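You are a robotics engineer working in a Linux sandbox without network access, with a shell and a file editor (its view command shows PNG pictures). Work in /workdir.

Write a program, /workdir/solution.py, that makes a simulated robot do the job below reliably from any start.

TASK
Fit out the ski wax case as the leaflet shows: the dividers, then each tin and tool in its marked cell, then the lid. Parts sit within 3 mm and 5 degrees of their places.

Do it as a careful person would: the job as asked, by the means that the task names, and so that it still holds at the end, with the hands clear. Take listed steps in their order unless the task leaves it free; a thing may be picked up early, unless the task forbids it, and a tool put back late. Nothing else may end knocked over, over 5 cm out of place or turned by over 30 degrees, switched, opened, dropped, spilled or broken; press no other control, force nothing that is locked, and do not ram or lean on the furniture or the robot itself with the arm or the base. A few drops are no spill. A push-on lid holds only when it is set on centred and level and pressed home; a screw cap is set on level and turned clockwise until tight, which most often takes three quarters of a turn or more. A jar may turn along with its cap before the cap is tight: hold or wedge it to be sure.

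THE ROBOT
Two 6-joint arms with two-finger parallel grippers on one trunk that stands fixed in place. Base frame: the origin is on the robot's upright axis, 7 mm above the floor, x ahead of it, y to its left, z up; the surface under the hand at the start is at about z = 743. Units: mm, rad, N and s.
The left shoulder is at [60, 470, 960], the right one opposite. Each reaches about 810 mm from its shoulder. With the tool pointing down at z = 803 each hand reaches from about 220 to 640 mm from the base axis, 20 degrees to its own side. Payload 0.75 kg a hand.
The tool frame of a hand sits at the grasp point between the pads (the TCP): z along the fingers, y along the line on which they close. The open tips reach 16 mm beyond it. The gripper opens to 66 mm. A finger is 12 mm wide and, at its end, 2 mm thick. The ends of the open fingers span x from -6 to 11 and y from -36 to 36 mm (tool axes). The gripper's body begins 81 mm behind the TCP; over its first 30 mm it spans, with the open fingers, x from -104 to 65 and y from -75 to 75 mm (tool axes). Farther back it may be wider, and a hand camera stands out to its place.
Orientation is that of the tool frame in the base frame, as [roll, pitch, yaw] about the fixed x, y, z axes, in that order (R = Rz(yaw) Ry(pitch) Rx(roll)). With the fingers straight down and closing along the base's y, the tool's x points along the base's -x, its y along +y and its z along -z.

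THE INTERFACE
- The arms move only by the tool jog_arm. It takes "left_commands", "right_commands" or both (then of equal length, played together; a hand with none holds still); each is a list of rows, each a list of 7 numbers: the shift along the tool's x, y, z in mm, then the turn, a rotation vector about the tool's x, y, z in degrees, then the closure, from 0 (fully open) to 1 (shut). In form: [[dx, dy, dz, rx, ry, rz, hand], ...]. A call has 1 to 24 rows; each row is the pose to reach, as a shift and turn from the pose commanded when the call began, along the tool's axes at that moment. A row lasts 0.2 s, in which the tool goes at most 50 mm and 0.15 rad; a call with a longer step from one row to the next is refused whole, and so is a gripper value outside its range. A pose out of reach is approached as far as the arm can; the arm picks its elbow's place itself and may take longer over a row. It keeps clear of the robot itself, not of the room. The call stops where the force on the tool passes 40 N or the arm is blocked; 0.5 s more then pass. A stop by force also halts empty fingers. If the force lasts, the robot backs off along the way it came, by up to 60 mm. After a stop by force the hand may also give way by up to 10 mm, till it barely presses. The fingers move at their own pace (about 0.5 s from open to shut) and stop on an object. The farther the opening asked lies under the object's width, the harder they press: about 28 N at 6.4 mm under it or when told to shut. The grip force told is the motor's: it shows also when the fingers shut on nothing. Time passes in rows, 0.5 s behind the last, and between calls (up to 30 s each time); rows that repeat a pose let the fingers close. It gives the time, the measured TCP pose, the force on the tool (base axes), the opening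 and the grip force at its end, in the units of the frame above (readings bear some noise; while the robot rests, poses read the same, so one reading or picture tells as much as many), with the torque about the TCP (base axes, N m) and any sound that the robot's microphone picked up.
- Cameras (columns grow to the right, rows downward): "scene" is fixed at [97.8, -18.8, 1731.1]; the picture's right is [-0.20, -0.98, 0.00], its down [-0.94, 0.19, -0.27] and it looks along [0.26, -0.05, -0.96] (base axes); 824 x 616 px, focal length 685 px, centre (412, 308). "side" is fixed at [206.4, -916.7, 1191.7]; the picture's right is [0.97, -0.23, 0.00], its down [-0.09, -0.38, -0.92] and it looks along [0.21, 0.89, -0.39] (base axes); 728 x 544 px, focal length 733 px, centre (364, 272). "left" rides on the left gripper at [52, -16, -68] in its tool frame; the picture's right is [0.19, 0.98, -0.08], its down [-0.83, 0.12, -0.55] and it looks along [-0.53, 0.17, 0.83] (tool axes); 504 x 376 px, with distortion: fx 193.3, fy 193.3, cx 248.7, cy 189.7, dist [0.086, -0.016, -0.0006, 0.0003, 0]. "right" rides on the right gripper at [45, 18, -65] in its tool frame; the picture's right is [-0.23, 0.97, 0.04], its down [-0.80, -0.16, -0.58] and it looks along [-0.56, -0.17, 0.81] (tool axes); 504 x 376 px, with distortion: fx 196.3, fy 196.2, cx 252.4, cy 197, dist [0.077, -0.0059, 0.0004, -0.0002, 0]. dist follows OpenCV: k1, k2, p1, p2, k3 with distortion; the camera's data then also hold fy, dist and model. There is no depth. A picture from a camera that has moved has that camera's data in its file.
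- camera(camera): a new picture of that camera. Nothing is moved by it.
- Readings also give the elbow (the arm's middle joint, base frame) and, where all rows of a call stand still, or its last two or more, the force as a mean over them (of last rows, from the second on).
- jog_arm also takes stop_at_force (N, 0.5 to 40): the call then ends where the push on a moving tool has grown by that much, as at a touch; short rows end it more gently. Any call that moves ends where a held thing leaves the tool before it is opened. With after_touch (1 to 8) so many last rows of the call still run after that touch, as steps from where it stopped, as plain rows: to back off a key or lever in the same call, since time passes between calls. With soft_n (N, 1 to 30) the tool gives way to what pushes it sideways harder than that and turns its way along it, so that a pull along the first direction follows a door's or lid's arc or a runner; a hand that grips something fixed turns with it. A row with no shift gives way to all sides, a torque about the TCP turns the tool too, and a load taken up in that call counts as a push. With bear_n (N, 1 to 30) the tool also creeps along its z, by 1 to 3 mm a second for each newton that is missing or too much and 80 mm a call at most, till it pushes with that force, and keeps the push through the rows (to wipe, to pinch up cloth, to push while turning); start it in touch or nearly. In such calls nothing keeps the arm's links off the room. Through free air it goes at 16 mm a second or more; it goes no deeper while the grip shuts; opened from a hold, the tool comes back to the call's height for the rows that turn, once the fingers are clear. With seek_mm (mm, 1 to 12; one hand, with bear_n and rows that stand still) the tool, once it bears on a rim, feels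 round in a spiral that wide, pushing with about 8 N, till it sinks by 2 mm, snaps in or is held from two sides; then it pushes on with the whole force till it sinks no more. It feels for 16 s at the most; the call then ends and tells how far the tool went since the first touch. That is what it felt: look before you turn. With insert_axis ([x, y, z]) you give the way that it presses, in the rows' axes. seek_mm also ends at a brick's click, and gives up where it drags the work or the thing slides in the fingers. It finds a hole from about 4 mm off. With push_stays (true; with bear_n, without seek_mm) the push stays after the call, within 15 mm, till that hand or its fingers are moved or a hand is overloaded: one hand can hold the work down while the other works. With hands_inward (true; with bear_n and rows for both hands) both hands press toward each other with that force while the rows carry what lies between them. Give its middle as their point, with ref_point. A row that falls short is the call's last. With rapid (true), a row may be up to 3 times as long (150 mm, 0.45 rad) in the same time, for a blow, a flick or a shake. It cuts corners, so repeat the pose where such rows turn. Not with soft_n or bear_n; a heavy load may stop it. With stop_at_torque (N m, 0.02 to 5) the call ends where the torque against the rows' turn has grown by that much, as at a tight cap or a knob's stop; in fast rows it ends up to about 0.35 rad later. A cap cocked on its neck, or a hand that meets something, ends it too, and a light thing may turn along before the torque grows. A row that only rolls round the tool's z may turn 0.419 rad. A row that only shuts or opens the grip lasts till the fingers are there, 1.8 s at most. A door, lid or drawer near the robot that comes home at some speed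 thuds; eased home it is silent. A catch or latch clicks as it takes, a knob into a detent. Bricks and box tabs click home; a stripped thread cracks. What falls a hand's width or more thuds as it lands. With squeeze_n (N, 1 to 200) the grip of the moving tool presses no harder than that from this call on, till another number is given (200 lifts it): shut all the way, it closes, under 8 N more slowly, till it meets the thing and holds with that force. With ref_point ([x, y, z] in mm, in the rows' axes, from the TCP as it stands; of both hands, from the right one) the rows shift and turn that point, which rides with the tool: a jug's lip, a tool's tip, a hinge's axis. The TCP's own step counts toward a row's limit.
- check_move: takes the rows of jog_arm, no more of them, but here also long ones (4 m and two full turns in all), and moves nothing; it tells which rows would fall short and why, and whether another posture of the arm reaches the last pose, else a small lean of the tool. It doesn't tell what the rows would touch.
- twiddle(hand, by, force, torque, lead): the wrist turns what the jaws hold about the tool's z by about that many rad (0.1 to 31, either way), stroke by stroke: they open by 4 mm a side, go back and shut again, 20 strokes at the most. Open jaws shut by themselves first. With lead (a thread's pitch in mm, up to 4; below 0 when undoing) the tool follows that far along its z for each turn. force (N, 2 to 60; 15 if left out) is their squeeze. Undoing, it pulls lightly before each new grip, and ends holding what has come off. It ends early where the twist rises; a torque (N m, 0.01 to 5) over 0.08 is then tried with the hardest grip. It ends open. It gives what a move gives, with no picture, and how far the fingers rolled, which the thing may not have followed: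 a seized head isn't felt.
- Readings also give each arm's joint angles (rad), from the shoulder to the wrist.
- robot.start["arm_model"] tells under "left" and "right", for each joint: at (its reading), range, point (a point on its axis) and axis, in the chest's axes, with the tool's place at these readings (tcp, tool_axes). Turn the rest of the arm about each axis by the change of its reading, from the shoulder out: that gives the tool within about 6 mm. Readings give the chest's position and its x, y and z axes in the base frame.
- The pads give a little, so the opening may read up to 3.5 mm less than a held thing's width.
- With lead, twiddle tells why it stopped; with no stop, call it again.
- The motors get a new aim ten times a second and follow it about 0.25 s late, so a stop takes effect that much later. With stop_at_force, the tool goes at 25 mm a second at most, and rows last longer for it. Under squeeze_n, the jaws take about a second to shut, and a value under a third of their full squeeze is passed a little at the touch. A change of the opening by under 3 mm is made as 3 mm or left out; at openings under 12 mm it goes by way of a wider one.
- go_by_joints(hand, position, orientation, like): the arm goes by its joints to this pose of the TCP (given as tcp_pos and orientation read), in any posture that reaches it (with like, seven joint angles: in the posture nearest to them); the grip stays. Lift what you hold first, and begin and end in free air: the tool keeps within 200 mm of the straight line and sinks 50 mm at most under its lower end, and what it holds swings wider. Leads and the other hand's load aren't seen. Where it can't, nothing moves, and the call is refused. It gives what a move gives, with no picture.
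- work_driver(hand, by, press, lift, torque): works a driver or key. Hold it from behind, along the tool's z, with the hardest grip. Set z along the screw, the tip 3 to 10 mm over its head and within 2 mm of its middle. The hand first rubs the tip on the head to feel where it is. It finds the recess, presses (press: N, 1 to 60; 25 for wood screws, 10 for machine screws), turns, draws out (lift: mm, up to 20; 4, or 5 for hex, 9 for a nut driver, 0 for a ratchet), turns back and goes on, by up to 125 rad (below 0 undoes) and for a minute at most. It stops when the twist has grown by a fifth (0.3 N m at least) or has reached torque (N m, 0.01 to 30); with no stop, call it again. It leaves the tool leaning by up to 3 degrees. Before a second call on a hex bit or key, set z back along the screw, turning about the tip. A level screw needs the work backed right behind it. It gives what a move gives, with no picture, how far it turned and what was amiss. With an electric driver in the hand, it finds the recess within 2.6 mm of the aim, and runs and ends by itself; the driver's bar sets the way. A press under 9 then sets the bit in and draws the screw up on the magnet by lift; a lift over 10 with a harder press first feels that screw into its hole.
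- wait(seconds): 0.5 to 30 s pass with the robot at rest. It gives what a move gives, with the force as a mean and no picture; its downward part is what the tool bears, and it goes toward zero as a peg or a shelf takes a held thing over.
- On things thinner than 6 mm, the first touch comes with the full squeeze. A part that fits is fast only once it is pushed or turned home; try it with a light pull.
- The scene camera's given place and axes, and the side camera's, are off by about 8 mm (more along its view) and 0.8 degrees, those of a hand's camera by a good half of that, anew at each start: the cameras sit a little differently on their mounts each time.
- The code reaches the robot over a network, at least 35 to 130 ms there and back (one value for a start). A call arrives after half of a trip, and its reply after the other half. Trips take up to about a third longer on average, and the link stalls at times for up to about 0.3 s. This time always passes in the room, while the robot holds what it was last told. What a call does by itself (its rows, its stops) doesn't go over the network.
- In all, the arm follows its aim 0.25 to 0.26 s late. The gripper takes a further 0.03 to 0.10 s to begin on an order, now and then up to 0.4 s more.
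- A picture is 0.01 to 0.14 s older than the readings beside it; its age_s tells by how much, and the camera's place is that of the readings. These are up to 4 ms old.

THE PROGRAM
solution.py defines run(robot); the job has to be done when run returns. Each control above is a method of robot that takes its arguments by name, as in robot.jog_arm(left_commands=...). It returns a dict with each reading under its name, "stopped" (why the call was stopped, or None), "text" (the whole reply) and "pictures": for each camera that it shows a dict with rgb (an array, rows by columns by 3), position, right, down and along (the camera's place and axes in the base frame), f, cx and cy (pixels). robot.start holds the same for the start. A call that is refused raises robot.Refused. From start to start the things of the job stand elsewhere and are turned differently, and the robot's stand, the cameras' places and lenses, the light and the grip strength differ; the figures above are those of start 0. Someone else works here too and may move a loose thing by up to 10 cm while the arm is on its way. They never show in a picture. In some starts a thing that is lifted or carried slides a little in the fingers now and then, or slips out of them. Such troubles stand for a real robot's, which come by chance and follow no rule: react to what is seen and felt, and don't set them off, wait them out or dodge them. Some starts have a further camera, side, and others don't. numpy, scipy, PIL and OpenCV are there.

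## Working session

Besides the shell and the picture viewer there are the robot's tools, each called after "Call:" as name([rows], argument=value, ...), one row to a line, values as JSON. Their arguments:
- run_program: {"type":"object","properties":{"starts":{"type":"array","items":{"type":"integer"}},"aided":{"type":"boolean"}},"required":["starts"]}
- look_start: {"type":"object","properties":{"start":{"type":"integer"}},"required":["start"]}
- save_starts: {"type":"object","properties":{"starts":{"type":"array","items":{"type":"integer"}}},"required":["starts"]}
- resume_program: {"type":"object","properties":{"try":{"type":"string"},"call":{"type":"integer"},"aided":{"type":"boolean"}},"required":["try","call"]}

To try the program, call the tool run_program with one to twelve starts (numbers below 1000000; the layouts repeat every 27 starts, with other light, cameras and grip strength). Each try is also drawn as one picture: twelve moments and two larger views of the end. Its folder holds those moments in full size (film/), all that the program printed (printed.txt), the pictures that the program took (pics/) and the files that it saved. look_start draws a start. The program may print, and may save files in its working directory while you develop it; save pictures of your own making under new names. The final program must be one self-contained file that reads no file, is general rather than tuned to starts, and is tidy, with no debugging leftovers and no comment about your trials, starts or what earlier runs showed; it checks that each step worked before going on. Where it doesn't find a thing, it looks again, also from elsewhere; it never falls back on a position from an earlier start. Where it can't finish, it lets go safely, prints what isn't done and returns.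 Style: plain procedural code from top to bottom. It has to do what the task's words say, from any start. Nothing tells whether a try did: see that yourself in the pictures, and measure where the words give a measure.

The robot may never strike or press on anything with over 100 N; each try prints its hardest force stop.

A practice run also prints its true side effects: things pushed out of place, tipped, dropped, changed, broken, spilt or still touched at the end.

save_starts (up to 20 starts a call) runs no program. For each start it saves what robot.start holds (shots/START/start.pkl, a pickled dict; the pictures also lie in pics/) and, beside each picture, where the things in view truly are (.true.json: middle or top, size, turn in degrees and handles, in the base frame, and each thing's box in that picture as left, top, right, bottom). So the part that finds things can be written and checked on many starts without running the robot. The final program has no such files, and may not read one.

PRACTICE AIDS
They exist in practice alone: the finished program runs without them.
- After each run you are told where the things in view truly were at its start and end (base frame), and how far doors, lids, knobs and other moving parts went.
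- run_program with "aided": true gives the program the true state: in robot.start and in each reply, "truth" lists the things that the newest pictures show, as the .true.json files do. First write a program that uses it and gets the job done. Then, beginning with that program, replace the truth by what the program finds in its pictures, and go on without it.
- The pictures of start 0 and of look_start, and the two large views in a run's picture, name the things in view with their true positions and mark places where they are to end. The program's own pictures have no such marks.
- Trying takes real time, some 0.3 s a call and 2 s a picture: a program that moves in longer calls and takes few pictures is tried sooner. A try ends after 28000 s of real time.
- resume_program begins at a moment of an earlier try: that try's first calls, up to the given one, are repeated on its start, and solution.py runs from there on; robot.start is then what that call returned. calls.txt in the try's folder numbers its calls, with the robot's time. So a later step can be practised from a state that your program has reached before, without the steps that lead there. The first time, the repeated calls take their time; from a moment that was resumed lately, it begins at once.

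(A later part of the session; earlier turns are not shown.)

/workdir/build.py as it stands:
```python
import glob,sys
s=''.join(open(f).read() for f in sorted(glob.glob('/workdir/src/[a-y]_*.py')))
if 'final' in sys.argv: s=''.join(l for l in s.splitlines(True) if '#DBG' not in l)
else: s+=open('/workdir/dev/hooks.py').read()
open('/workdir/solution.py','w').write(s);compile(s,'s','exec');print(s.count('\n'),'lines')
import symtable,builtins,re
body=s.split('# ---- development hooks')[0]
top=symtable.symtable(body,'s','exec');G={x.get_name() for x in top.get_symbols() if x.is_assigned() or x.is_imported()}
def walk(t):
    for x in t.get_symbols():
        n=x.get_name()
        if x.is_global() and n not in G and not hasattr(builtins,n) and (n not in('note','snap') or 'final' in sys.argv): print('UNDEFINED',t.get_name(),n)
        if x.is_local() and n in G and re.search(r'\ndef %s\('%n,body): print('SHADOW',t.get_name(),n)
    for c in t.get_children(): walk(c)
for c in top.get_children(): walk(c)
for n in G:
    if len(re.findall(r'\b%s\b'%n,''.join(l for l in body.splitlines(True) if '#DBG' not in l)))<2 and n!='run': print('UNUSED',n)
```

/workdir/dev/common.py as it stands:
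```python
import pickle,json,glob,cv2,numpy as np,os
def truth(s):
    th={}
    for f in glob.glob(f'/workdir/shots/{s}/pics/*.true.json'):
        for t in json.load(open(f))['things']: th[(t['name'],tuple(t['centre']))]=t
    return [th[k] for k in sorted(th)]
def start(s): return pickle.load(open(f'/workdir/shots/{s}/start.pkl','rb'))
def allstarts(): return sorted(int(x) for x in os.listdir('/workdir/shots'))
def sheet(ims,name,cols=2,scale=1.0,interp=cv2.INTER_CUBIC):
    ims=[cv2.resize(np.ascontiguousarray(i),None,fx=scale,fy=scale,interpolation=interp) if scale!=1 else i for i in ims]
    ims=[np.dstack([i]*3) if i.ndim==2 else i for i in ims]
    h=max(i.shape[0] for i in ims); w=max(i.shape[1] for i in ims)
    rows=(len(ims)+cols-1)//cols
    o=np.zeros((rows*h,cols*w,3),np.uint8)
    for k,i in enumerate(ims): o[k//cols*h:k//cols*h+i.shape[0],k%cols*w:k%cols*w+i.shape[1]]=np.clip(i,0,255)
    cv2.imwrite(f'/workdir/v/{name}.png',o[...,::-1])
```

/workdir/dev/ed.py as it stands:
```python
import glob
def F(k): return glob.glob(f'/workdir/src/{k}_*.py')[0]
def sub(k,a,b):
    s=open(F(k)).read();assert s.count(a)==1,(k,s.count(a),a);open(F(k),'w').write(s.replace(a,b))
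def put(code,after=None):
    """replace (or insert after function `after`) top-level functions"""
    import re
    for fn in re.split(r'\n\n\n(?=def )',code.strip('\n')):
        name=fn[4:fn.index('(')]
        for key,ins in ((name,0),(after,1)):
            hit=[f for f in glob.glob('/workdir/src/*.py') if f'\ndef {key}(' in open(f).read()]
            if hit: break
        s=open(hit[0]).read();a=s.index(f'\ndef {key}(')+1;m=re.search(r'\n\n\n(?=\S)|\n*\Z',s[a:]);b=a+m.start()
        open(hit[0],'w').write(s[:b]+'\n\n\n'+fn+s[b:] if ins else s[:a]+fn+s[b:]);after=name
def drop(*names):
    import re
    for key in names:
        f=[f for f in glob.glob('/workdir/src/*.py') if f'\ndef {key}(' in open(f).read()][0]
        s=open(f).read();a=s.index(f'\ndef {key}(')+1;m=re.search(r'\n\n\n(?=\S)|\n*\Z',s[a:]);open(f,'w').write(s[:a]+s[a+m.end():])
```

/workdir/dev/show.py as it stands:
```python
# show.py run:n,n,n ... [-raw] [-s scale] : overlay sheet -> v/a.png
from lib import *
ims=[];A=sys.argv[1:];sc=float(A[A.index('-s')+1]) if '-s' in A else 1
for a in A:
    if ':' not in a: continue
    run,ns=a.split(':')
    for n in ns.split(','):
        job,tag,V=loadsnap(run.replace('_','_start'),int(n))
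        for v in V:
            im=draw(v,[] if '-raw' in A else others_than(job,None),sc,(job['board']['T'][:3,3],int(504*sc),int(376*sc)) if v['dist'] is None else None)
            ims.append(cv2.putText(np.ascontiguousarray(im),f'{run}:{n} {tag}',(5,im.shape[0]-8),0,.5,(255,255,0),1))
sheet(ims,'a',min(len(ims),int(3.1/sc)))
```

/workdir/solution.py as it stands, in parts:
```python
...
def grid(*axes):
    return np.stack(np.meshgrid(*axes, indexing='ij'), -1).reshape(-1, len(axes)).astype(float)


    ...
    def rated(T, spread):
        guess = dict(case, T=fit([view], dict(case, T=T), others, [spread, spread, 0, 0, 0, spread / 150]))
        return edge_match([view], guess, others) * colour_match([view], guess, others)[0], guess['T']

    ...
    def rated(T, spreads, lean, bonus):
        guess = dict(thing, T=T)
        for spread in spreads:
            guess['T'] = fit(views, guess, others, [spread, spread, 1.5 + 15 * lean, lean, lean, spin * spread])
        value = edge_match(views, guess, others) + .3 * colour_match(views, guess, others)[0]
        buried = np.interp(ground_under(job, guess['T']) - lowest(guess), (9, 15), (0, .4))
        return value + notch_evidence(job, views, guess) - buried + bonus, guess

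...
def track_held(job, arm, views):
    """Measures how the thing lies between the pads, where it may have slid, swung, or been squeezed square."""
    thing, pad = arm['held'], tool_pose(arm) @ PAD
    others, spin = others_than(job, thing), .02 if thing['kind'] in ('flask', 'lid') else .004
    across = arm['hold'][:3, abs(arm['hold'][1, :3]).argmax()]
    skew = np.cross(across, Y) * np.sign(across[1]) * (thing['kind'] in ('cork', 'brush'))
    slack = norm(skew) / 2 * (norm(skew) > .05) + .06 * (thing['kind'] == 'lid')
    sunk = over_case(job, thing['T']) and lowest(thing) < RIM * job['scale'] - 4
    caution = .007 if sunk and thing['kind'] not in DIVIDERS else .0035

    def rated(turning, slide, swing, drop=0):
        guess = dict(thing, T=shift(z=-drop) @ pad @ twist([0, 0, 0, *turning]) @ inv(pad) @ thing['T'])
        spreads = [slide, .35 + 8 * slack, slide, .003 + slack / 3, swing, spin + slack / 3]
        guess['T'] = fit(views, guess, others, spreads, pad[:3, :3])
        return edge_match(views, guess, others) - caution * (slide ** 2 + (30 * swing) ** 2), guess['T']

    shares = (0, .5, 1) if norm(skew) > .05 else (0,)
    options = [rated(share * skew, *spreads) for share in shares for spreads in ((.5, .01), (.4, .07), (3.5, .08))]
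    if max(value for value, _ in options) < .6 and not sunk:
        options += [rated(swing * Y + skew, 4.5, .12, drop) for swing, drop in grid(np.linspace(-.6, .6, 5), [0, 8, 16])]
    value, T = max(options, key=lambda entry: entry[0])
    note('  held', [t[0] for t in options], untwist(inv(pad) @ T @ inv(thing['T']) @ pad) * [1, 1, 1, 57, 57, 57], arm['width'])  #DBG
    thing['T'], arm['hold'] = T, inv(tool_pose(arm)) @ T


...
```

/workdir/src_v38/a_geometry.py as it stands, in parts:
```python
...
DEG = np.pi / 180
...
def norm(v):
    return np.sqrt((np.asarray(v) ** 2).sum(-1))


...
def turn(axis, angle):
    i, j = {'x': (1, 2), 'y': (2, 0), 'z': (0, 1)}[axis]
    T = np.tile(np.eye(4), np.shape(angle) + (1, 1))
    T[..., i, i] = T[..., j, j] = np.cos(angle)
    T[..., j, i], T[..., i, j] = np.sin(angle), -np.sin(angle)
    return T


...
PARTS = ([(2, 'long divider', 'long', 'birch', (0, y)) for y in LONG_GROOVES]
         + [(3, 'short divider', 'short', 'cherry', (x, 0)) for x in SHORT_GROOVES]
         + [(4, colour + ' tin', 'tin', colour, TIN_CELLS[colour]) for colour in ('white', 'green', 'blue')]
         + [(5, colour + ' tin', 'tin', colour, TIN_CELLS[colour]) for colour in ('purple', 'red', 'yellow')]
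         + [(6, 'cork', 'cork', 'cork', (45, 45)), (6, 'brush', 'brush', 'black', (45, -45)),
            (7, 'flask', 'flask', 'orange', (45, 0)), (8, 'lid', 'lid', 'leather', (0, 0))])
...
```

Call:
run_program(starts=[74,128], aided=true)

```text
start 74: the program ran to its end; ended at 105 s after 56 calls; force stops 0; side effects: none; picture: runs/037_start74/film.png
truly, at the start (base frame, mm): long divider middle [301.0, 51.0, 764.0], turned 85.0 degrees; short divider middle [390.0, 44.0, 764.0], turned 85.0 degrees; long divider middle [323.0, 39.0, 764.0], turned 82.0 degrees; short divider middle [434.0, 40.0, 764.0], turned -73.0 degrees; white wax tin middle [466.0, 101.0, 777.0], turned 103.0 degrees; green wax tin middle [490.0, 41.0, 777.0], turned -27.0 degrees; blue wax tin middle [547.0, 10.0, 777.0], turned 147.0 degrees; purple wax tin middle [599.0, 44.0, 770.0], turned -102.0 degrees; red wax tin middle [512.0, -60.0, 777.0], turned -127.0 degrees; yellow wax tin middle [542.0, 85.0, 777.0], turned -53.0 degrees; waxing cork middle [518.0, -147.0, 775.0], turned -95.0 degrees; black ski brush middle [508.0, -256.0, 775.0], turned -95.0 degrees; orange cleaner flask middle [289.0, -384.0, 778.0], turned -158.0 degrees; wax case lid middle [425.0, -497.0, 794.0], turned 128.0 degrees; ski wax case middle [365.0, -188.0, 767.0], turned -95.0 degrees; green project board middle [399.0, -191.0, 751.0], turned -95.0 degrees
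truly, at the end (base frame, mm): long divider middle [301.0, 51.0, 764.0], turned 85.0 degrees; short divider middle [390.0, 44.0, 764.0], turned 85.0 degrees; long divider middle [323.0, 39.0, 764.0], turned 82.0 degrees; short divider middle [434.0, 40.0, 764.0], turned -73.0 degrees; white wax tin middle [466.0, 101.0, 777.0], turned 103.0 degrees; green wax tin middle [490.0, 41.0, 777.0], turned -27.0 degrees; blue wax tin middle [547.0, 10.0, 777.0], turned 147.0 degrees; purple wax tin middle [599.0, 44.0, 770.0], turned -102.0 degrees; red wax tin middle [512.0, -60.0, 777.0], turned -127.0 degrees; yellow wax tin middle [542.0, 85.0, 777.0], turned -53.0 degrees; waxing cork middle [518.0, -147.0, 775.0], turned -95.0 degrees; black ski brush middle [508.0, -256.0, 775.0], turned -95.0 degrees; orange cleaner flask middle [289.0, -384.0, 778.0], turned -158.0 degrees; wax case lid middle [425.0, -497.0, 794.0], turned 128.0 degrees
[0.84, 0.65, 0.69, 0.54, 0.8, 0.61, 0.85, 0.7, 0.84, 0.66, 0.75, 0.63, 0.82, 0.67]
Not in place: long divider, long divider, short divider, short divider, white tin, green tin, blue tin, purple tin, red tin, yellow tin, cork, brush, flask, lid.

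start 128: the program ran to its end; ended at 102 s after 56 calls; force stops 0; side effects: none; picture: runs/037_start128/film.png
truly, at the start (base frame, mm): long divider middle [301.0, 51.0, 764.0], turned 85.0 degrees; short divider middle [390.0, 44.0, 764.0], turned 85.0 degrees; long divider middle [323.0, 39.0, 764.0], turned 82.0 degrees; short divider middle [434.0, 40.0, 764.0], turned -73.0 degrees; white wax tin middle [466.0, 101.0, 777.0], turned 103.0 degrees; green wax tin middle [490.0, 41.0, 777.0], turned -27.0 degrees; blue wax tin middle [547.0, 10.0, 777.0], turned 147.0 degrees; purple wax tin middle [599.0, 44.0, 770.0], turned -102.0 degrees; red wax tin middle [512.0, -60.0, 777.0], turned -127.0 degrees; yellow wax tin middle [542.0, 85.0, 777.0], turned -53.0 degrees; waxing cork middle [518.0, -147.0, 775.0], turned -95.0 degrees; black ski brush middle [508.0, -256.0, 775.0], turned -95.0 degrees; orange cleaner flask middle [289.0, -384.0, 778.0], turned -158.0 degrees; wax case lid middle [425.0, -497.0, 794.0], turned 128.0 degrees; ski wax case middle [365.0, -188.0, 767.0], turned -95.0 degrees; green project board middle [399.0, -191.0, 751.0], turned -95.0 degrees
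truly, at the end (base frame, mm): long divider middle [301.0, 51.0, 764.0], turned 85.0 degrees; short divider middle [390.0, 44.0, 764.0], turned 85.0 degrees; long divider middle [323.0, 39.0, 764.0], turned 82.0 degrees; short divider middle [434.0, 40.0, 764.0], turned -73.0 degrees; white wax tin middle [466.0, 101.0, 777.0], turned 103.0 degrees; green wax tin middle [490.0, 41.0, 777.0], turned -27.0 degrees; blue wax tin middle [547.0, 10.0, 777.0], turned 147.0 degrees; purple wax tin middle [599.0, 44.0, 770.0], turned -102.0 degrees; red wax tin middle [512.0, -60.0, 777.0], turned -127.0 degrees; yellow wax tin middle [542.0, 85.0, 777.0], turned -53.0 degrees; waxing cork middle [518.0, -147.0, 775.0], turned -95.0 degrees; black ski brush middle [508.0, -256.0, 775.0], turned -95.0 degrees; orange cleaner flask middle [289.0, -384.0, 778.0], turned -158.0 degrees; wax case lid middle [425.0, -497.0, 794.0], turned 128.0 degrees
[0.88, 0.73, 0.93, 0.93, 0.89, 0.73, 0.72, 0.67, 0.87, 0.79, 0.85, 0.45, 0.74, 0.72]
Not in place: long divider, long divider, short divider, short divider, white tin, green tin, blue tin, purple tin, red tin, yellow tin, cork, brush, flask, lid.
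```

```bash
cd /workdir; grep -E 'spot_case|calibrated|REFUSED|Traceback' runs/037_start*/log.txt; cd dev; python show.py 037_74:1 -s 1.3
```

```text
runs/037_start128/log.txt:spot_case 0.15 [378.7 470.1 15.4] 140.00
runs/037_start128/log.txt:spot_case 0.31 [721.6 190.0 15.4] -5.00
runs/037_start128/log.txt:spot_case 0.68 [361.0 -187.9 15.4] -90.00
runs/037_start128/log.txt:calibrated 0.99 20 [2.0 2.6 4.4] (0.20 0.20) 0.74
runs/037_start74/log.txt:spot_case 0.11 [604.1 280.8 15.4] -150.00
runs/037_start74/log.txt:spot_case 0.27 [674.8 316.2 15.4] -80.00
runs/037_start74/log.txt:spot_case 0.67 [363.6 -187.5 15.4] -95.00
runs/037_start74/log.txt:calibrated 0.98 20 [1.4 2.1 3.0] (0.20 0.80) 0.61
```

View /workdir/v/a.png

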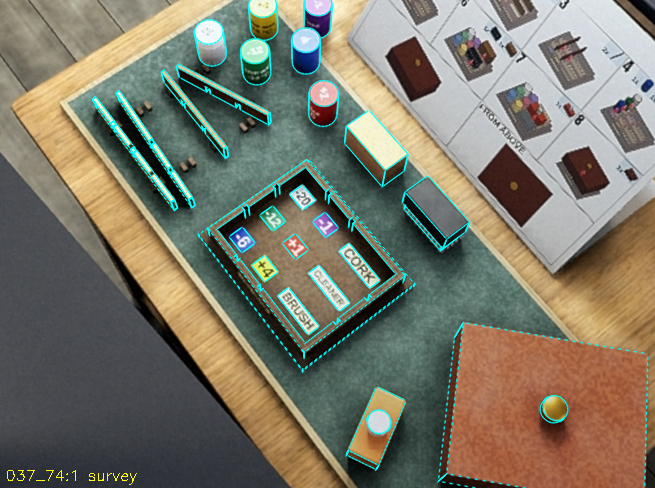

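```bash
cd /workdir/dev; cat > e89.py <<'E'
from ed import *
sub('g',"""        options += [rated(swing * Y + skew, 4.5, .12, drop) for swing, drop in grid(np.linspace(-.6, .6, 5), [0, 8, 16])]
""","""        options += [rated(swing * Y + skew, 4.5, .12, drop)
                    for swing, drop in grid(np.linspace(-.6, .6, 5), [0, 8, 16])]
""")
E
python e89.py; cd ..; python build.py final; awk 'length>120' solution.py; grep -n -i -E 'note\(|snap\(|DBG|truth|open\(|pickle|trial|debug' solution.py; grep -n '#' solution.py | cut -c1-130; tail -c 600 solution.py; rm -rf src_v39; cp -r src src_v39; cp solution.py dev/final_v39.py; md5sum solution.py
```

```text
1848 lines
16:# ---------------------------------------------------------------- poses
78:# ---------------------------------------------------------------- the kit
80:# Hue (degrees), its spread, and the ranges of saturation and brightness.
96:# The parts: the leaflet's step, name, shape, colour, and the seat's x and y in the case.
199:# ---------------------------------------------------------------- seeing
498:# ---------------------------------------------------------------- the arms
504:# A finger's cross-sections from the tip up: z, the span in x, and the span in y outward from its pad.
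508:# The rest of the hand as boxes in the tool frame: rail, camera, the block opposite it, and the wrist.
513:# How far an arm may differ from its readings: base shift and turn, joint zeros, joint flex, camera shift and turn.
515:# Where the joints begin a run-up, so that each has taken up its play in a known direction when it arrives.
737:# ---------------------------------------------------------------- calibration and survey
940:# ---------------------------------------------------------------- planning
944:# Bearings and rolls, in degrees, by which the hand may differ from standing square to a thing's faces.
1216:# ---------------------------------------------------------------- getting ready
1362:# ---------------------------------------------------------------- picking and placing
1756:# ---------------------------------------------------------------- the job
, colour='walnut', seated=False))
    set_scale(job, .96)
    take_readings(job, start)
    return job


def run(robot):
    job = new_job(robot)
    for arm in job['arms']:
        arm['command'] = arm['q']
        arm['parked'] = go_by_joints(job, arm, parked_joints(arm))
    if any(calibrate(job) for _ in range(3)):
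        fit_out(job)
        finish(job)
    else:
        print('The case was not found.')
    missing = [thing['name'] for thing in job['parts'] if not thing['seated']]
    print('Not in place: ' + ', '.join(missing) + '.' if missing else 'The case is fitted out and closed.')
4e777494fd5fe7cbd80484cb8c21044a  solution.py
```

Call:
run_program(starts=[1000,1002,1004,1006,1008,1010,1012,1014,1016,1018,1020,1022])

```text
start 1000: the program ran to its end; ended at 1238 s after 789 calls; force stops 0; side effects: none; picture: runs/038_start1000/film.png
truly, at the start (base frame, mm): long divider middle [258.0, 112.0, 762.0], turned 94.0 degrees; short divider middle [341.0, 117.0, 762.0], turned 94.0 degrees; long divider middle [317.0, 101.0, 762.0], turned 88.0 degrees; short divider middle [390.0, 129.0, 763.0], turned 86.0 degrees; white wax tin middle [495.0, 106.0, 775.0], turned 161.0 degrees; green wax tin middle [636.0, 172.0, 767.0], turned 51.0 degrees; blue wax tin middle [449.0, 182.0, 775.0], turned -104.0 degrees; purple wax tin middle [485.0, 44.0, 775.0], turned 34.0 degrees; red wax tin middle [440.0, 101.0, 775.0], turned -134.0 degrees; yellow wax tin middle [417.0, 55.0, 775.0], turned -15.0 degrees; waxing cork middle [486.0, -41.0, 773.0], turned -86.0 degrees; black ski brush middle [492.0, -143.0, 773.0], turned -86.0 degrees; orange cleaner flask middle [279.0, -330.0, 775.0], turned 175.0 degrees; wax case lid middle [442.0, -308.0, 790.0], turned 91.0 degrees; ski wax case middle [350.0, -101.0, 764.0], turned -86.0 degrees; green project board middle [383.0, -99.0, 750.0], turned -86.0 degrees
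truly, at the end (base frame, mm): long divider middle [371.0, -100.0, 767.0], turned -87.0 degrees; short divider middle [348.0, -62.0, 767.0], turned 3.0 degrees; long divider middle [329.0, -102.0, 767.0], turned -87.0 degrees; short divider middle [351.0, -104.0, 767.0], turned 3.0 degrees; white wax tin middle [388.0, -39.0, 780.0], turned 132.0 degrees; green wax tin middle [348.0, -42.0, 780.0], turned 117.0 degrees; blue wax tin middle [305.0, -44.0, 780.0], turned -86.0 degrees; purple wax tin middle [391.0, -80.0, 780.0], turned -9.0 degrees; red wax tin middle [349.0, -84.0, 780.0], turned 149.0 degrees; yellow wax tin middle [307.0, -83.0, 780.0], turned 16.0 degrees; waxing cork middle [395.0, -141.0, 778.0], turned -87.0 degrees; black ski brush middle [312.0, -145.0, 778.0], turned -87.0 degrees; orange cleaner flask middle [352.0, -142.0, 781.0], turned 94.0 degrees; wax case lid middle [350.0, -102.0, 796.0], turned 93.0 degrees
The case is fitted out and closed.

start 1002: the program ran to its end; ended at 1195 s after 751 calls; force stops 0; side effects: none; picture: runs/038_start1002/film.png
truly, at the start (base frame, mm): long divider middle [310.0, 138.0, 761.0], turned 92.0 degrees; short divider middle [394.0, 140.0, 761.0], turned 92.0 degrees; long divider middle [352.0, 139.0, 761.0], turned 92.0 degrees; short divider middle [417.0, 149.0, 761.0], turned 91.0 degrees; white wax tin middle [688.0, 178.0, 766.0], turned -30.0 degrees; green wax tin middle [486.0, 198.0, 774.0], turned -178.0 degrees; blue wax tin middle [548.0, 187.0, 774.0], turned -112.0 degrees; purple wax tin middle [542.0, 117.0, 774.0], turned -4.0 degrees; red wax tin middle [518.0, 67.0, 774.0], turned 85.0 degrees; yellow wax tin middle [480.0, 125.0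, 774.0], turned 150.0 degrees; waxing cork middle [534.0, -22.0, 772.0], turned -88.0 degrees; black ski brush middle [538.0, -125.0, 772.0], turned -88.0 degrees; orange cleaner flask middle [306.0, -299.0, 774.0], turned -5.0 degrees; wax case lid middle [470.0, -299.0, 789.0], turned -170.0 degrees; ski wax case middle [397.0, -78.0, 763.0], turned -88.0 degrees; green project board middle [429.0, -77.0, 749.0], turned -88.0 degrees
truly, at the end (base frame, mm): long divider middle [372.0, -80.0, 766.0], turned -87.0 degrees; short divider middle [393.0, -82.0, 766.0], turned 2.0 degrees; long divider middle [414.0, -78.0, 766.0], turned -87.0 degrees; short divider middle [392.0, -40.0, 766.0], turned -177.0 degrees; white wax tin middle [432.0, -17.0, 779.0], turned -103.0 degrees; green wax tin middle [390.0, -19.0, 779.0], turned -174.0 degrees; blue wax tin middle [349.0, -21.0, 779.0], turned -110.0 degrees; purple wax tin middle [434.0, -59.0, 779.0], turned 11.0 degrees; red wax tin middle [392.0, -61.0, 779.0], turned -67.0 degrees; yellow wax tin middle [350.0, -62.0, 779.0], turned 105.0 degrees; waxing cork middle [437.0, -119.0, 777.0], turned -87.0 degrees; black ski brush middle [353.0, -121.0, 777.0], turned 92.0 degrees; orange cleaner flask middle [395.0, -121.0, 780.0], turned -88.0 degrees; wax case lid middle [394.0, -79.0, 795.0], turned -88.0 degrees
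The case is fitted out and closed.

start 1004: the program ran to its end; ended at 1275 s after 806 calls; force stops 0; side effects: none; picture: runs/038_start1004/film.png
truly, at the start (base frame, mm): long divider middle [334.0, 104.0, 769.0], turned 80.0 degrees; short divider middle [418.0, 89.0, 768.0], turned 64.0 degrees; long divider middle [359.0, 108.0, 769.0], turned 81.0 degrees; short divider middle [460.0, 81.0, 768.0], turned 80.0 degrees; white wax tin middle [625.0, 67.0, 774.0], turned -108.0 degrees; green wax tin middle [561.0, 22.0, 782.0], turned -43.0 degrees; blue wax tin middle [553.0, 111.0, 782.0], turned -170.0 degrees; purple wax tin middle [687.0, 68.0, 774.0], turned 119.0 degrees; red wax tin middle [496.0, 27.0, 782.0], turned 125.0 degrees; yellow wax tin middle [533.0, 66.0, 782.0], turned -114.0 degrees; waxing cork middle [524.0, -104.0, 780.0], turned -100.0 degrees; black ski brush middle [506.0, -207.0, 780.0], turned -100.0 degrees; orange cleaner flask middle [257.0, -368.0, 782.0], turned -46.0 degrees; wax case lid middle [387.0, -362.0, 798.0], turned 94.0 degrees; ski wax case middle [374.0, -131.0, 771.0], turned -100.0 degrees; green project board middle [407.0, -137.0, 757.0], turned -100.0 degrees
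truly, at the end (base frame, mm): long divider middle [398.0, -131.0, 774.0], turned -100.0 degrees; short divider middle [383.0, -88.0, 774.0], turned -10.0 degrees; long divider middle [355.0, -124.0, 774.0], turned -100.0 degrees; short divider middle [376.0, -130.0, 774.0], turned -10.0 degrees; white wax tin middle [429.0, -75.0, 788.0], turned -123.0 degrees; green wax tin middle [387.0, -67.0, 788.0], turned -46.0 degrees; blue wax tin middle [344.0, -59.0, 788.0], turned -138.0 degrees; purple wax tin middle [422.0, -117.0, 788.0], turned 45.0 degrees; red wax tin middle [380.0, -111.0, 788.0], turned 171.0 degrees; yellow wax tin middle [338.0, -102.0, 788.0], turned -143.0 degrees; waxing cork middle [411.0, -177.0, 786.0], turned -100.0 degrees; black ski brush middle [328.0, -163.0, 786.0], turned -100.0 degrees; orange cleaner flask middle [367.0, -169.0, 788.0], turned -100.0 degrees; wax case lid middle [376.0, -128.0, 804.0], turned 80.0 degrees
The case is fitted out and closed.

start 1006: the program ran to its end; ended at 1063 s after 668 calls; force stops 0; side effects: none; picture: runs/038_start1006/film.png
truly, at the start (base frame, mm): long divider middle [289.0, 162.0, 773.0], turned 77.0 degrees; short divider middle [373.0, 149.0, 773.0], turned 95.0 degrees; long divider middle [329.0, 145.0, 773.0], turned 95.0 degrees; short divider middle [417.0, 153.0, 773.0], turned 95.0 degrees; white wax tin middle [512.0, 111.0, 787.0], turned -49.0 degrees; green wax tin middle [471.0, 212.0, 787.0], turned -177.0 degrees; blue wax tin middle [631.0, 192.0, 779.0], turned -117.0 degrees; purple wax tin middle [539.0, 154.0, 787.0], turned -169.0 degrees; red wax tin middle [460.0, 67.0, 787.0], turned -150.0 degrees; yellow wax tin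 middle [452.0, 168.0, 787.0], turned 150.0 degrees; waxing cork middle [530.0, -16.0, 785.0], turned -85.0 degrees; black ski brush middle [539.0, -124.0, 785.0], turned -85.0 degrees; orange cleaner flask middle [298.0, -262.0, 787.0], turned -103.0 degrees; wax case lid middle [483.0, -345.0, 803.0], turned 64.0 degrees; ski wax case middle [387.0, -82.0, 776.0], turned -85.0 degrees; green project board middle [422.0, -79.0, 761.0], turned -85.0 degrees
truly, at the end (base frame, mm): long divider middle [366.0, -76.0, 779.0], turned -87.0 degrees; short divider middle [389.0, -78.0, 779.0], turned 3.0 degrees; long divider middle [411.0, -74.0, 779.0], turned -87.0 degrees; short divider middle [386.0, -34.0, 779.0], turned -177.0 degrees; white wax tin middle [429.0, -10.0, 793.0], turned -123.0 degrees; green wax tin middle [384.0, -12.0, 793.0], turned -117.0 degrees; blue wax tin middle [342.0, -15.0, 793.0], turned -54.0 degrees; purple wax tin middle [432.0, -53.0, 793.0], turned 170.0 degrees; red wax tin middle [387.0, -57.0, 793.0], turned -152.0 degrees; yellow wax tin middle [342.0, -59.0, 793.0], turned 151.0 degrees; waxing cork middle [434.0, -116.0, 791.0], turned -87.0 degrees; black ski brush middle [347.0, -122.0, 791.0], turned 93.0 degrees; orange cleaner flask middle [390.0, -119.0, 793.0], turned -87.0 degrees; wax case lid middle [389.0, -76.0, 809.0], turned 93.0 degrees
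The case is fitted out and closed.

start 1008: the program ran to its end; ended at 1002 s after 667 calls; force stops 0; side effects: none; picture: runs/038_start1008/film.png
truly, at the start (base frame, mm): long divider middle [330.0, 325.0, 762.0], turned 89.0 degrees; short divider middle [419.0, 323.0, 762.0], turned 89.0 degrees; long divider middle [374.0, 324.0, 762.0], turned 89.0 degrees; short divider middle [463.0, 322.0, 762.0], turned 89.0 degrees; white wax tin middle [503.0, 379.0, 776.0], turned 151.0 degrees; green wax tin middle [565.0, 225.0, 776.0], turned 129.0 degrees; blue wax tin middle [663.0, 360.0, 768.0], turned 67.0 degrees; purple wax tin middle [586.0, 352.0, 776.0], turned -80.0 degrees; red wax tin middle [508.0, 330.0, 776.0], turned -110.0 degrees; yellow wax tin middle [498.0, 270.0, 776.0], turned 51.0 degrees; waxing cork middle [558.0, 143.0, 774.0], turned -91.0 degrees; black ski brush middle [555.0, 35.0, 774.0], turned -91.0 degrees; orange cleaner flask middle [308.0, -234.0, 777.0], turned -180.0 degrees; wax case lid middle [463.0, -202.0, 793.0], turned 174.0 degrees; ski wax case middle [409.0, 92.0, 765.0], turned -91.0 degrees; green project board middle [443.0, 91.0, 750.0], turned -91.0 degrees
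truly, at the end (base frame, mm): long divider middle [385.0, 92.0, 768.0], turned -92.0 degrees; short divider middle [409.0, 133.0, 768.0], turned 178.0 degrees; long divider middle [429.0, 91.0, 768.0], turned -92.0 degrees; short divider middle [408.0, 89.0, 768.0], turned -2.0 degrees; white wax tin middle [454.0, 153.0, 782.0], turned -164.0 degrees; green wax tin middle [409.0, 154.0, 782.0], turned 144.0 degrees; blue wax tin middle [364.0, 156.0, 782.0], turned 69.0 degrees; purple wax tin middle [452.0, 110.0, 782.0], turned -141.0 degrees; red wax tin middle [408.0, 111.0, 782.0], turned 174.0 degrees; yellow wax tin middle [365.0, 112.0, 782.0], turned -55.0 degrees; waxing cork middle [451.0, 47.0, 780.0], turned -92.0 degrees; black ski brush middle [362.0, 48.0, 780.0], turned -92.0 degrees; orange cleaner flask middle [405.0, 45.0, 783.0], turned -92.0 degrees; wax case lid middle [408.0, 91.0, 799.0], turned 88.0 degrees
The case is fitted out and closed.

start 1010: the program ran to its end; ended at 1045 s after 661 calls; force stops 0; side effects: none; picture: runs/038_start1010/film.png
truly, at the start (base frame, mm): long divider middle [307.0, 216.0, 778.0], turned 89.0 degrees; short divider middle [387.0, 216.0, 778.0], turned 96.0 degrees; long divider middle [350.0, 215.0, 778.0], turned 89.0 degrees; short divider middle [436.0, 212.0, 778.0], turned 89.0 degrees; white wax tin middle [493.0, 264.0, 791.0], turned 54.0 degrees; green wax tin middle [483.0, 212.0, 791.0], turned 116.0 degrees; blue wax tin middle [548.0, 203.0, 791.0], turned -154.0 degrees; purple wax tin middle [519.0, 129.0, 791.0], turned -126.0 degrees; red wax tin middle [606.0, 279.0, 783.0], turned 149.0 degrees; yellow wax tin middle [474.0, 157.0, 791.0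], turned 140.0 degrees; waxing cork middle [527.0, 38.0, 789.0], turned -91.0 degrees; black ski brush middle [525.0, -67.0, 789.0], turned -91.0 degrees; orange cleaner flask middle [284.0, -277.0, 792.0], turned 149.0 degrees; wax case lid middle [442.0, -268.0, 807.0], turned -1.0 degrees; ski wax case middle [383.0, -11.0, 781.0], turned -91.0 degrees; green project board middle [416.0, -12.0, 766.0], turned -91.0 degrees
truly, at the end (base frame, mm): long divider middle [360.0, -11.0, 783.0], turned -92.0 degrees; short divider middle [382.0, -14.0, 783.0], turned 179.0 degrees; long divider middle [403.0, -12.0, 783.0], turned -91.0 degrees; short divider middle [383.0, 29.0, 783.0], turned 179.0 degrees; white wax tin middle [425.0, 50.0, 797.0], turned 71.0 degrees; green wax tin middle [382.0, 51.0, 797.0], turned 159.0 degrees; blue wax tin middle [339.0, 52.0, 797.0], turned -92.0 degrees; purple wax tin middle [425.0, 6.0, 797.0], turned -142.0 degrees; red wax tin middle [382.0, 9.0, 797.0], turned -177.0 degrees; yellow wax tin middle [339.0, 10.0, 797.0], turned 81.0 degrees; waxing cork middle [423.0, -54.0, 795.0], turned -92.0 degrees; black ski brush middle [339.0, -53.0, 795.0], turned -91.0 degrees; orange cleaner flask middle [380.0, -55.0, 797.0], turned 88.0 degrees; wax case lid middle [381.0, -12.0, 813.0], turned 89.0 degrees
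The case is fitted out and closed.

start 1012: the program ran to its end; ended at 1108 s after 732 calls; force stops 0; side effects: none; picture: runs/038_start1012/film.png
truly, at the start (base frame, mm): long divider middle [336.0, 224.0, 773.0], turned 99.0 degrees; short divider middle [424.0, 237.0, 773.0], turned 99.0 degrees; long divider middle [380.0, 231.0, 773.0], turned 99.0 degrees; short divider middle [453.0, 243.0, 773.0], turned 96.0 degrees; white wax tin middle [516.0, 186.0, 787.0], turned 14.0 degrees; green wax tin middle [520.0, 234.0, 787.0], turned 56.0 degrees; blue wax tin middle [660.0, 301.0, 779.0], turned 95.0 degrees; purple wax tin middle [586.0, 319.0, 787.0], turned 45.0 degrees; red wax tin middle [567.0, 270.0, 787.0], turned 59.0 degrees; yellow wax tin middle [524.0, 299.0, 787.0], turned -121.0 degrees; waxing cork middle [592.0, 83.0, 785.0], turned -81.0 degrees; black ski brush middle [608.0, -24.0, 785.0], turned -81.0 degrees; orange cleaner flask middle [415.0, -311.0, 788.0], turned 70.0 degrees; wax case lid middle [565.0, -249.0, 804.0], turned 13.0 degrees; ski wax case middle [454.0, 7.0, 776.0], turned -81.0 degrees; green project board middle [488.0, 12.0, 761.0], turned -81.0 degrees
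truly, at the end (base frame, mm): long divider middle [432.0, 2.0, 779.0], turned -81.0 degrees; short divider middle [454.0, 3.0, 779.0], turned 9.0 degrees; long divider middle [476.0, 9.0, 779.0], turned -81.0 degrees; short divider middle [448.0, 47.0, 779.0], turned -171.0 degrees; white wax tin middle [486.0, 76.0, 793.0], turned 61.0 degrees; green wax tin middle [443.0, 69.0, 793.0], turned 10.0 degrees; blue wax tin middle [400.0, 61.0, 793.0], turned 168.0 degrees; purple wax tin middle [494.0, 32.0, 793.0], turned -76.0 degrees; red wax tin middle [451.0, 25.0, 793.0], turned 44.0 degrees; yellow wax tin middle [408.0, 19.0, 793.0], turned 121.0 degrees; waxing cork middle [504.0, -31.0, 791.0], turned -81.0 degrees; black ski brush middle [416.0, -44.0, 791.0], turned -82.0 degrees; orange cleaner flask middle [460.0, -38.0, 793.0], turned 98.0 degrees; wax case lid middle [454.0, 5.0, 810.0], turned 99.0 degrees
The case is fitted out and closed.

start 1014: the program ran to its end; ended at 1108 s after 733 calls; force stops 0; side effects: none; picture: runs/038_start1014/film.png
truly, at the start (base frame, mm): long divider middle [366.0, 261.0, 777.0], turned 83.0 degrees; short divider middle [469.0, 244.0, 777.0], turned 86.0 degrees; long divider middle [410.0, 255.0, 777.0], turned 83.0 degrees; short divider middle [499.0, 244.0, 777.0], turned -97.0 degrees; white wax tin middle [552.0, 285.0, 791.0], turned 114.0 degrees; green wax tin middle [592.0, 245.0, 791.0], turned 18.0 degrees; blue wax tin middle [597.0, 150.0, 791.0], turned 146.0 degrees; purple wax tin middle [537.0, 192.0, 791.0], turned -33.0 degrees; red wax tin middle [616.0, 294.0, 791.0], turned 179.0 degrees; yellow wax tin middle [669.0, 250.0, 783.0], turned -101.0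 degrees; waxing cork middle [574.0, 54.0, 789.0], turned -97.0 degrees; black ski brush middle [560.0, -54.0, 789.0], turned -97.0 degrees; orange cleaner flask middle [276.0, -193.0, 791.0], turned -84.0 degrees; wax case lid middle [453.0, -274.0, 808.0], turned 49.0 degrees; ski wax case middle [420.0, 19.0, 780.0], turned -97.0 degrees; green project board middle [454.0, 14.0, 765.0], turned -97.0 degrees
truly, at the end (base frame, mm): long divider middle [395.0, 23.0, 783.0], turned -97.0 degrees; short divider middle [417.0, 18.0, 783.0], turned 173.0 degrees; long divider middle [440.0, 18.0, 783.0], turned -97.0 degrees; short divider middle [423.0, 62.0, 783.0], turned -7.0 degrees; white wax tin middle [469.0, 78.0, 797.0], turned 82.0 degrees; green wax tin middle [425.0, 84.0, 797.0], turned -48.0 degrees; blue wax tin middle [382.0, 89.0, 797.0], turned 148.0 degrees; purple wax tin middle [464.0, 34.0, 797.0], turned -78.0 degrees; red wax tin middle [419.0, 41.0, 797.0], turned -164.0 degrees; yellow wax tin middle [375.0, 44.0, 797.0], turned -43.0 degrees; waxing cork middle [456.0, -28.0, 795.0], turned -98.0 degrees; black ski brush middle [369.0, -19.0, 795.0], turned -97.0 degrees; orange cleaner flask middle [411.0, -23.0, 797.0], turned -97.0 degrees; wax case lid middle [418.0, 21.0, 814.0], turned 83.0 degrees
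The case is fitted out and closed.

start 1016: the program ran to its end; ended at 1271 s after 777 calls; force stops 0; side effects: none; picture: runs/038_start1016/film.png
truly, at the start (base frame, mm): long divider middle [365.0, 221.0, 762.0], turned 103.0 degrees; short divider middle [448.0, 241.0, 762.0], turned 103.0 degrees; long divider middle [407.0, 231.0, 762.0], turned 103.0 degrees; short divider middle [473.0, 251.0, 762.0], turned 108.0 degrees; white wax tin middle [604.0, 187.0, 776.0], turned -97.0 degrees; green wax tin middle [644.0, 314.0, 768.0], turned -46.0 degrees; blue wax tin middle [579.0, 271.0, 776.0], turned 11.0 degrees; purple wax tin middle [545.0, 309.0, 776.0], turned -124.0 degrees; red wax tin middle [557.0, 173.0, 776.0], turned -109.0 degrees; yellow wax tin middle [511.0, 265.0, 776.0], turned 173.0 degrees; waxing cork middle [622.0, 107.0, 774.0], turned -77.0 degrees; black ski brush middle [646.0, 6.0, 774.0], turned -77.0 degrees; orange cleaner flask middle [463.0, -228.0, 776.0], turned 35.0 degrees; wax case lid middle [628.0, -224.0, 792.0], turned -179.0 degrees; ski wax case middle [496.0, 23.0, 765.0], turned -77.0 degrees; green project board middle [528.0, 31.0, 750.0], turned -77.0 degrees
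truly, at the end (base frame, mm): long divider middle [518.0, 24.0, 768.0], turned -76.0 degrees; short divider middle [498.0, 16.0, 768.0], turned 14.0 degrees; long divider middle [477.0, 13.0, 768.0], turned -76.0 degrees; short divider middle [488.0, 58.0, 768.0], turned 14.0 degrees; white wax tin middle [523.0, 89.0, 781.0], turned -144.0 degrees; green wax tin middle [482.0, 77.0, 781.0], turned -76.0 degrees; blue wax tin middle [441.0, 68.0, 781.0], turned 10.0 degrees; purple wax tin middle [534.0, 46.0, 781.0], turned -109.0 degrees; red wax tin middle [493.0, 36.0, 781.0], turned -107.0 degrees; yellow wax tin middle [452.0, 26.0, 781.0], turned 160.0 degrees; waxing cork middle [550.0, -11.0, 779.0], turned -77.0 degrees; black ski brush middle [466.0, -34.0, 779.0], turned -76.0 degrees; orange cleaner flask middle [508.0, -24.0, 782.0], turned 104.0 degrees; wax case lid middle [499.0, 19.0, 797.0], turned -76.0 degrees
The case is fitted out and closed.

start 1018: the program ran to its end; ended at 1129 s after 695 calls; force stops 0; side effects: none; picture: runs/038_start1018/film.png
truly, at the start (base frame, mm): long divider middle [273.0, 218.0, 777.0], turned 93.0 degrees; short divider middle [361.0, 223.0, 777.0], turned 93.0 degrees; long divider middle [317.0, 221.0, 777.0], turned 93.0 degrees; short divider middle [405.0, 225.0, 777.0], turned 93.0 degrees; white wax tin middle [453.0, 205.0, 791.0], turned -169.0 degrees; green wax tin middle [632.0, 255.0, 783.0], turned -126.0 degrees; blue wax tin middle [442.0, 159.0, 791.0], turned -5.0 degrees; purple wax tin middle [522.0, 227.0, 791.0], turned -134.0 degrees; red wax tin middle [462.0, 257.0, 791.0], turned 56.0 degrees; yellow wax tin middle [514.0, 145.0, 791.0],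 turned 123.0 degrees; waxing cork middle [512.0, 55.0, 789.0], turned -87.0 degrees; black ski brush middle [517.0, -52.0, 789.0], turned -87.0 degrees; orange cleaner flask middle [285.0, -218.0, 792.0], turned -99.0 degrees; wax case lid middle [427.0, -272.0, 808.0], turned -176.0 degrees; ski wax case middle [368.0, -6.0, 780.0], turned -87.0 degrees; green project board middle [402.0, -4.0, 765.0], turned -87.0 degrees
truly, at the end (base frame, mm): long divider middle [346.0, -7.0, 783.0], turned -87.0 degrees; short divider middle [366.0, 35.0, 783.0], turned -177.0 degrees; long divider middle [390.0, -5.0, 783.0], turned -87.0 degrees; short divider middle [368.0, -9.0, 783.0], turned -177.0 degrees; white wax tin middle [409.0, 59.0, 797.0], turned -169.0 degrees; green wax tin middle [364.0, 57.0, 797.0], turned -26.0 degrees; blue wax tin middle [320.0, 55.0, 797.0], turned 22.0 degrees; purple wax tin middle [410.0, 16.0, 797.0], turned -176.0 degrees; red wax tin middle [367.0, 13.0, 797.0], turned -49.0 degrees; yellow wax tin middle [323.0, 12.0, 797.0], turned 138.0 degrees; waxing cork middle [415.0, -47.0, 795.0], turned -88.0 degrees; black ski brush middle [326.0, -52.0, 795.0], turned -87.0 degrees; orange cleaner flask middle [369.0, -50.0, 797.0], turned -87.0 degrees; wax case lid middle [367.0, -7.0, 814.0], turned -87.0 degrees
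The case is fitted out and closed.

start 1020: the program ran to its end; ended at 1182 s after 751 calls; force stops 0; side effects: none; picture: runs/038_start1020/film.png
truly, at the start (base frame, mm): long divider middle [280.0, 189.0, 771.0], turned 120.0 degrees; short divider middle [353.0, 232.0, 771.0], turned 120.0 degrees; long divider middle [317.0, 211.0, 771.0], turned 120.0 degrees; short divider middle [374.0, 250.0, 771.0], turned 121.0 degrees; white wax tin middle [454.0, 290.0, 785.0], turned -138.0 degrees; green wax tin middle [520.0, 257.0, 785.0], turned 17.0 degrees; blue wax tin middle [519.0, 380.0, 768.0], turned 125.0 degrees; purple wax tin middle [392.0, 323.0, 785.0], turned -92.0 degrees; red wax tin middle [569.0, 381.0, 777.0], turned 125.0 degrees; yellow wax tin middle [447.0, 228.0, 785.0], turned -24.0 degrees; waxing cork middle [556.0, 154.0, 783.0], turned -60.0 degrees; black ski brush middle [608.0, 64.0, 783.0], turned -60.0 degrees; orange cleaner flask middle [511.0, -274.0, 785.0], turned 27.0 degrees; wax case lid middle [653.0, -201.0, 801.0], turned -44.0 degrees; ski wax case middle [460.0, 38.0, 774.0], turned -60.0 degrees; green project board middle [488.0, 55.0, 760.0], turned -60.0 degrees
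truly, at the end (base frame, mm): long divider middle [441.0, 29.0, 777.0], turned -61.0 degrees; short divider middle [461.0, 37.0, 777.0], turned -151.0 degrees; long divider middle [478.0, 49.0, 777.0], turned -61.0 degrees; short divider middle [440.0, 74.0, 777.0], turned -151.0 degrees; white wax tin middle [466.0, 113.0, 790.0], turned -125.0 degrees; green wax tin middle [429.0, 92.0, 790.0], turned 59.0 degrees; blue wax tin middle [392.0, 71.0, 790.0], turned 85.0 degrees; purple wax tin middle [487.0, 75.0, 790.0], turned -106.0 degrees; red wax tin middle [450.0, 55.0, 790.0], turned -69.0 degrees; yellow wax tin middle [413.0, 35.0, 790.0], turned -41.0 degrees; waxing cork middle [517.0, 23.0, 788.0], turned -61.0 degrees; black ski brush middle [444.0, -18.0, 788.0], turned -59.0 degrees; orange cleaner flask middle [481.0, 1.0, 791.0], turned -61.0 degrees; wax case lid middle [460.0, 39.0, 806.0], turned -60.0 degrees
The case is fitted out and closed.

start 1022: the program ran to its end; ended at 1100 s after 684 calls; force stops 0; side effects: none; picture: runs/038_start1022/film.png
truly, at the start (base frame, mm): long divider middle [251.0, 270.0, 775.0], turned 103.0 degrees; short divider middle [318.0, 289.0, 775.0], turned 103.0 degrees; long divider middle [290.0, 290.0, 775.0], turned 103.0 degrees; short divider middle [361.0, 301.0, 775.0], turned 104.0 degrees; white wax tin middle [388.0, 376.0, 788.0], turned -109.0 degrees; green wax tin middle [452.0, 374.0, 788.0], turned -104.0 degrees; blue wax tin middle [576.0, 376.0, 780.0], turned -126.0 degrees; purple wax tin middle [465.0, 270.0, 788.0], turned 8.0 degrees; red wax tin middle [483.0, 315.0, 788.0], turned 179.0 degrees; yellow wax tin middle [420.0, 221.0, 788.0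], turned 60.0 degrees; waxing cork middle [503.0, 154.0, 786.0], turned -77.0 degrees; black ski brush middle [526.0, 53.0, 786.0], turned -77.0 degrees; orange cleaner flask middle [311.0, -111.0, 788.0], turned -60.0 degrees; wax case lid middle [507.0, -147.0, 804.0], turned -173.0 degrees; ski wax case middle [377.0, 73.0, 777.0], turned -77.0 degrees; green project board middle [409.0, 80.0, 763.0], turned -77.0 degrees
truly, at the end (base frame, mm): long divider middle [401.0, 76.0, 780.0], turned -78.0 degrees; short divider middle [380.0, 69.0, 780.0], turned -168.0 degrees; long divider middle [359.0, 67.0, 780.0], turned -77.0 degrees; short divider middle [371.0, 110.0, 780.0], turned -168.0 degrees; white wax tin middle [409.0, 140.0, 793.0], turned -156.0 degrees; green wax tin middle [367.0, 130.0, 793.0], turned -103.0 degrees; blue wax tin middle [325.0, 122.0, 793.0], turned -31.0 degrees; purple wax tin middle [417.0, 100.0, 793.0], turned 24.0 degrees; red wax tin middle [376.0, 90.0, 793.0], turned 103.0 degrees; yellow wax tin middle [335.0, 81.0, 793.0], turned -29.0 degrees; waxing cork middle [430.0, 41.0, 791.0], turned -78.0 degrees; black ski brush middle [349.0, 21.0, 791.0], turned -77.0 degrees; orange cleaner flask middle [389.0, 31.0, 794.0], turned -77.0 degrees; wax case lid middle [380.0, 71.0, 809.0], turned -78.0 degrees
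The case is fitted out and closed.
```

```bash
cd /workdir/dev; cat > endscore.py <<'E'
from lib import *
# start: case yaw (mean of dividers' and lid's), then x y of: long,short,long,short,white,green,blue,purple,red,yellow,cork,brush,flask,lid
D={1000:(-87,"371 -100 348 -62 329 -102 351 -104 388 -39 348 -42 305 -44 391 -80 349 -84 307 -83 395 -141 312 -145 352 -142 350 -102"),
1002:(-87.4,"372 -80 393 -82 414 -78 392 -40 432 -17 390 -19 349 -21 434 -59 392 -61 350 -62 437 -119 353 -121 395 -121 394 -79"),
1004:(-100,"398 -131 383 -88 355 -124 376 -130 429 -75 387 -67 344 -59 422 -117 380 -111 338 -102 411 -177 328 -163 367 -169 376 -128"),
1006:(-87,"366 -76 389 -78 411 -74 386 -34 429 -10 384 -12 342 -15 432 -53 387 -57 342 -59 434 -116 347 -122 390 -119 389 -76"),
1008:(-92,"385 92 409 133 429 91 408 89 454 153 409 154 364 156 452 110 408 111 365 112 451 47 362 48 405 45 408 91"),
1010:(-91.2,"360 -11 382 -14 403 -12 383 29 425 50 382 51 339 52 425 6 382 9 339 10 423 -54 339 -53 380 -55 381 -12"),
1012:(-81,"432 2 454 3 476 9 448 47 486 76 443 69 400 61 494 32 451 25 408 19 504 -31 416 -44 460 -38 454 5"),
1014:(-97,"395 23 417 18 440 18 423 62 469 78 425 84 382 89 464 34 419 41 375 44 456 -28 369 -19 411 -23 418 21"),
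1016:(-76,"518 24 498 16 477 13 488 58 523 89 482 77 441 68 534 46 493 36 452 26 550 -11 466 -34 508 -24 499 19"),
1018:(-87,"346 -7 366 35 390 -5 368 -9 409 59 364 57 320 55 410 16 367 13 323 12 415 -47 326 -52 369 -50 367 -7"),
1020:(-60.7,"441 29 461 37 478 49 440 74 466 113 429 92 392 71 487 75 450 55 413 35 517 23 444 -18 481 1 460 39"),
1022:(-77.8,"401 76 380 69 359 67 371 110 409 140 367 130 325 122 417 100 376 90 335 81 430 41 349 21 389 31 380 71")}
for s,(yaw,t) in D.items():
    P=np.array(t.split(),float).reshape(-1,2)
    k=next([t['size'][0]/203 for t in truth(q) if t['name']=='ski wax case'][0] for q in range(s%27,120,27) if glob.glob(f'/workdir/shots/{q}/*') and any(t['name']=='ski wax case' for t in truth(q)))
    L=(P-P[-1])@turn('z',yaw*DEG)[:2,:2];C=np.array([p[4] for p in PARTS])*k
    C[:4]=[min(C[:2] if i%2==0 else C[2:4],key=lambda c:norm(c-L[i])).copy() for i in range(4)]
    E=L-C;E-=E[[0,1,2,3,13]].mean(0);i=norm(E).argmax()
    print(s,'scale %.3f'%k,'worst %.1f mm'%norm(E[i]),PARTS[i][1],E[i].round(1),'mean %.1f'%norm(E).mean())
E
python endscore.py; sed -n 100,102p ../runs/038_start1000/calls.txt | cut -c1-200; grep -c -i -E 'left the tool|thud|stopped' ../runs/038_start*/calls.txt; ls ../runs/038_start1000 ../runs/038_start1000/film | head -30 | tr '\n' ' '
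```

```text
1000 scale 0.926 worst 2.4 mm yellow tin [-2.4 -0.5] mean 0.9
1002 scale 0.931 worst 1.8 mm brush [-1.8 -0.3] mean 0.6
1004 scale 0.951 worst 2.0 mm flask [-0.3 -2. ] mean 0.7
1006 scale 0.985 worst 1.7 mm cork [-1.3 -1.1] mean 0.9
1008 scale 0.985 worst 2.4 mm flask [ 2.2 -0.9] mean 0.9
1010 scale 0.956 worst 1.9 mm yellow tin [-1.9 -0.1] mean 1.0
1012 scale 0.985 worst 2.0 mm white tin [-1.  -1.7] mean 0.9
1014 scale 0.995 worst 1.5 mm yellow tin [ 1.5 -0.4] mean 0.9
1016 scale 0.951 worst 1.6 mm green tin [ 1.  -1.2] mean 1.0
1018 scale 0.975 worst 1.5 mm yellow tin [-1.5  0.1] mean 0.7
1020 scale 0.941 worst 1.5 mm flask [ 1.5 -0. ] mean 0.7
1022 scale 0.936 worst 1.8 mm cork [-1.7  0.6] mean 0.9
100 181.0 s jog_arm
101 182.0 s jog_arm
102 182.8 s go_by_joints
../runs/038_start1000/calls.txt:0
../runs/038_start1002/calls.txt:0
../runs/038_start1004/calls.txt:0
../runs/038_start1006/calls.txt:0
../runs/038_start1008/calls.txt:0
../runs/038_start1010/calls.txt:0
../runs/038_start1012/calls.txt:0
../runs/038_start1014/calls.txt:0
../runs/038_start1016/calls.txt:0
../runs/038_start1018/calls.txt:0
../runs/038_start1020/calls.txt:0
../runs/038_start1022/calls.txt:0
../runs/038_start1000: calls.txt film film.png pics printed.txt solution.py  ../runs/038_start1000/film: 00_0s.png 01_54s.png 02_105s.png 03_167s.png 04_262s.png 05_381s.png 06_567s.png 07_667s.png 08_795s.png 09_916s.png 10_1060s.png 11_1238s.png 
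```

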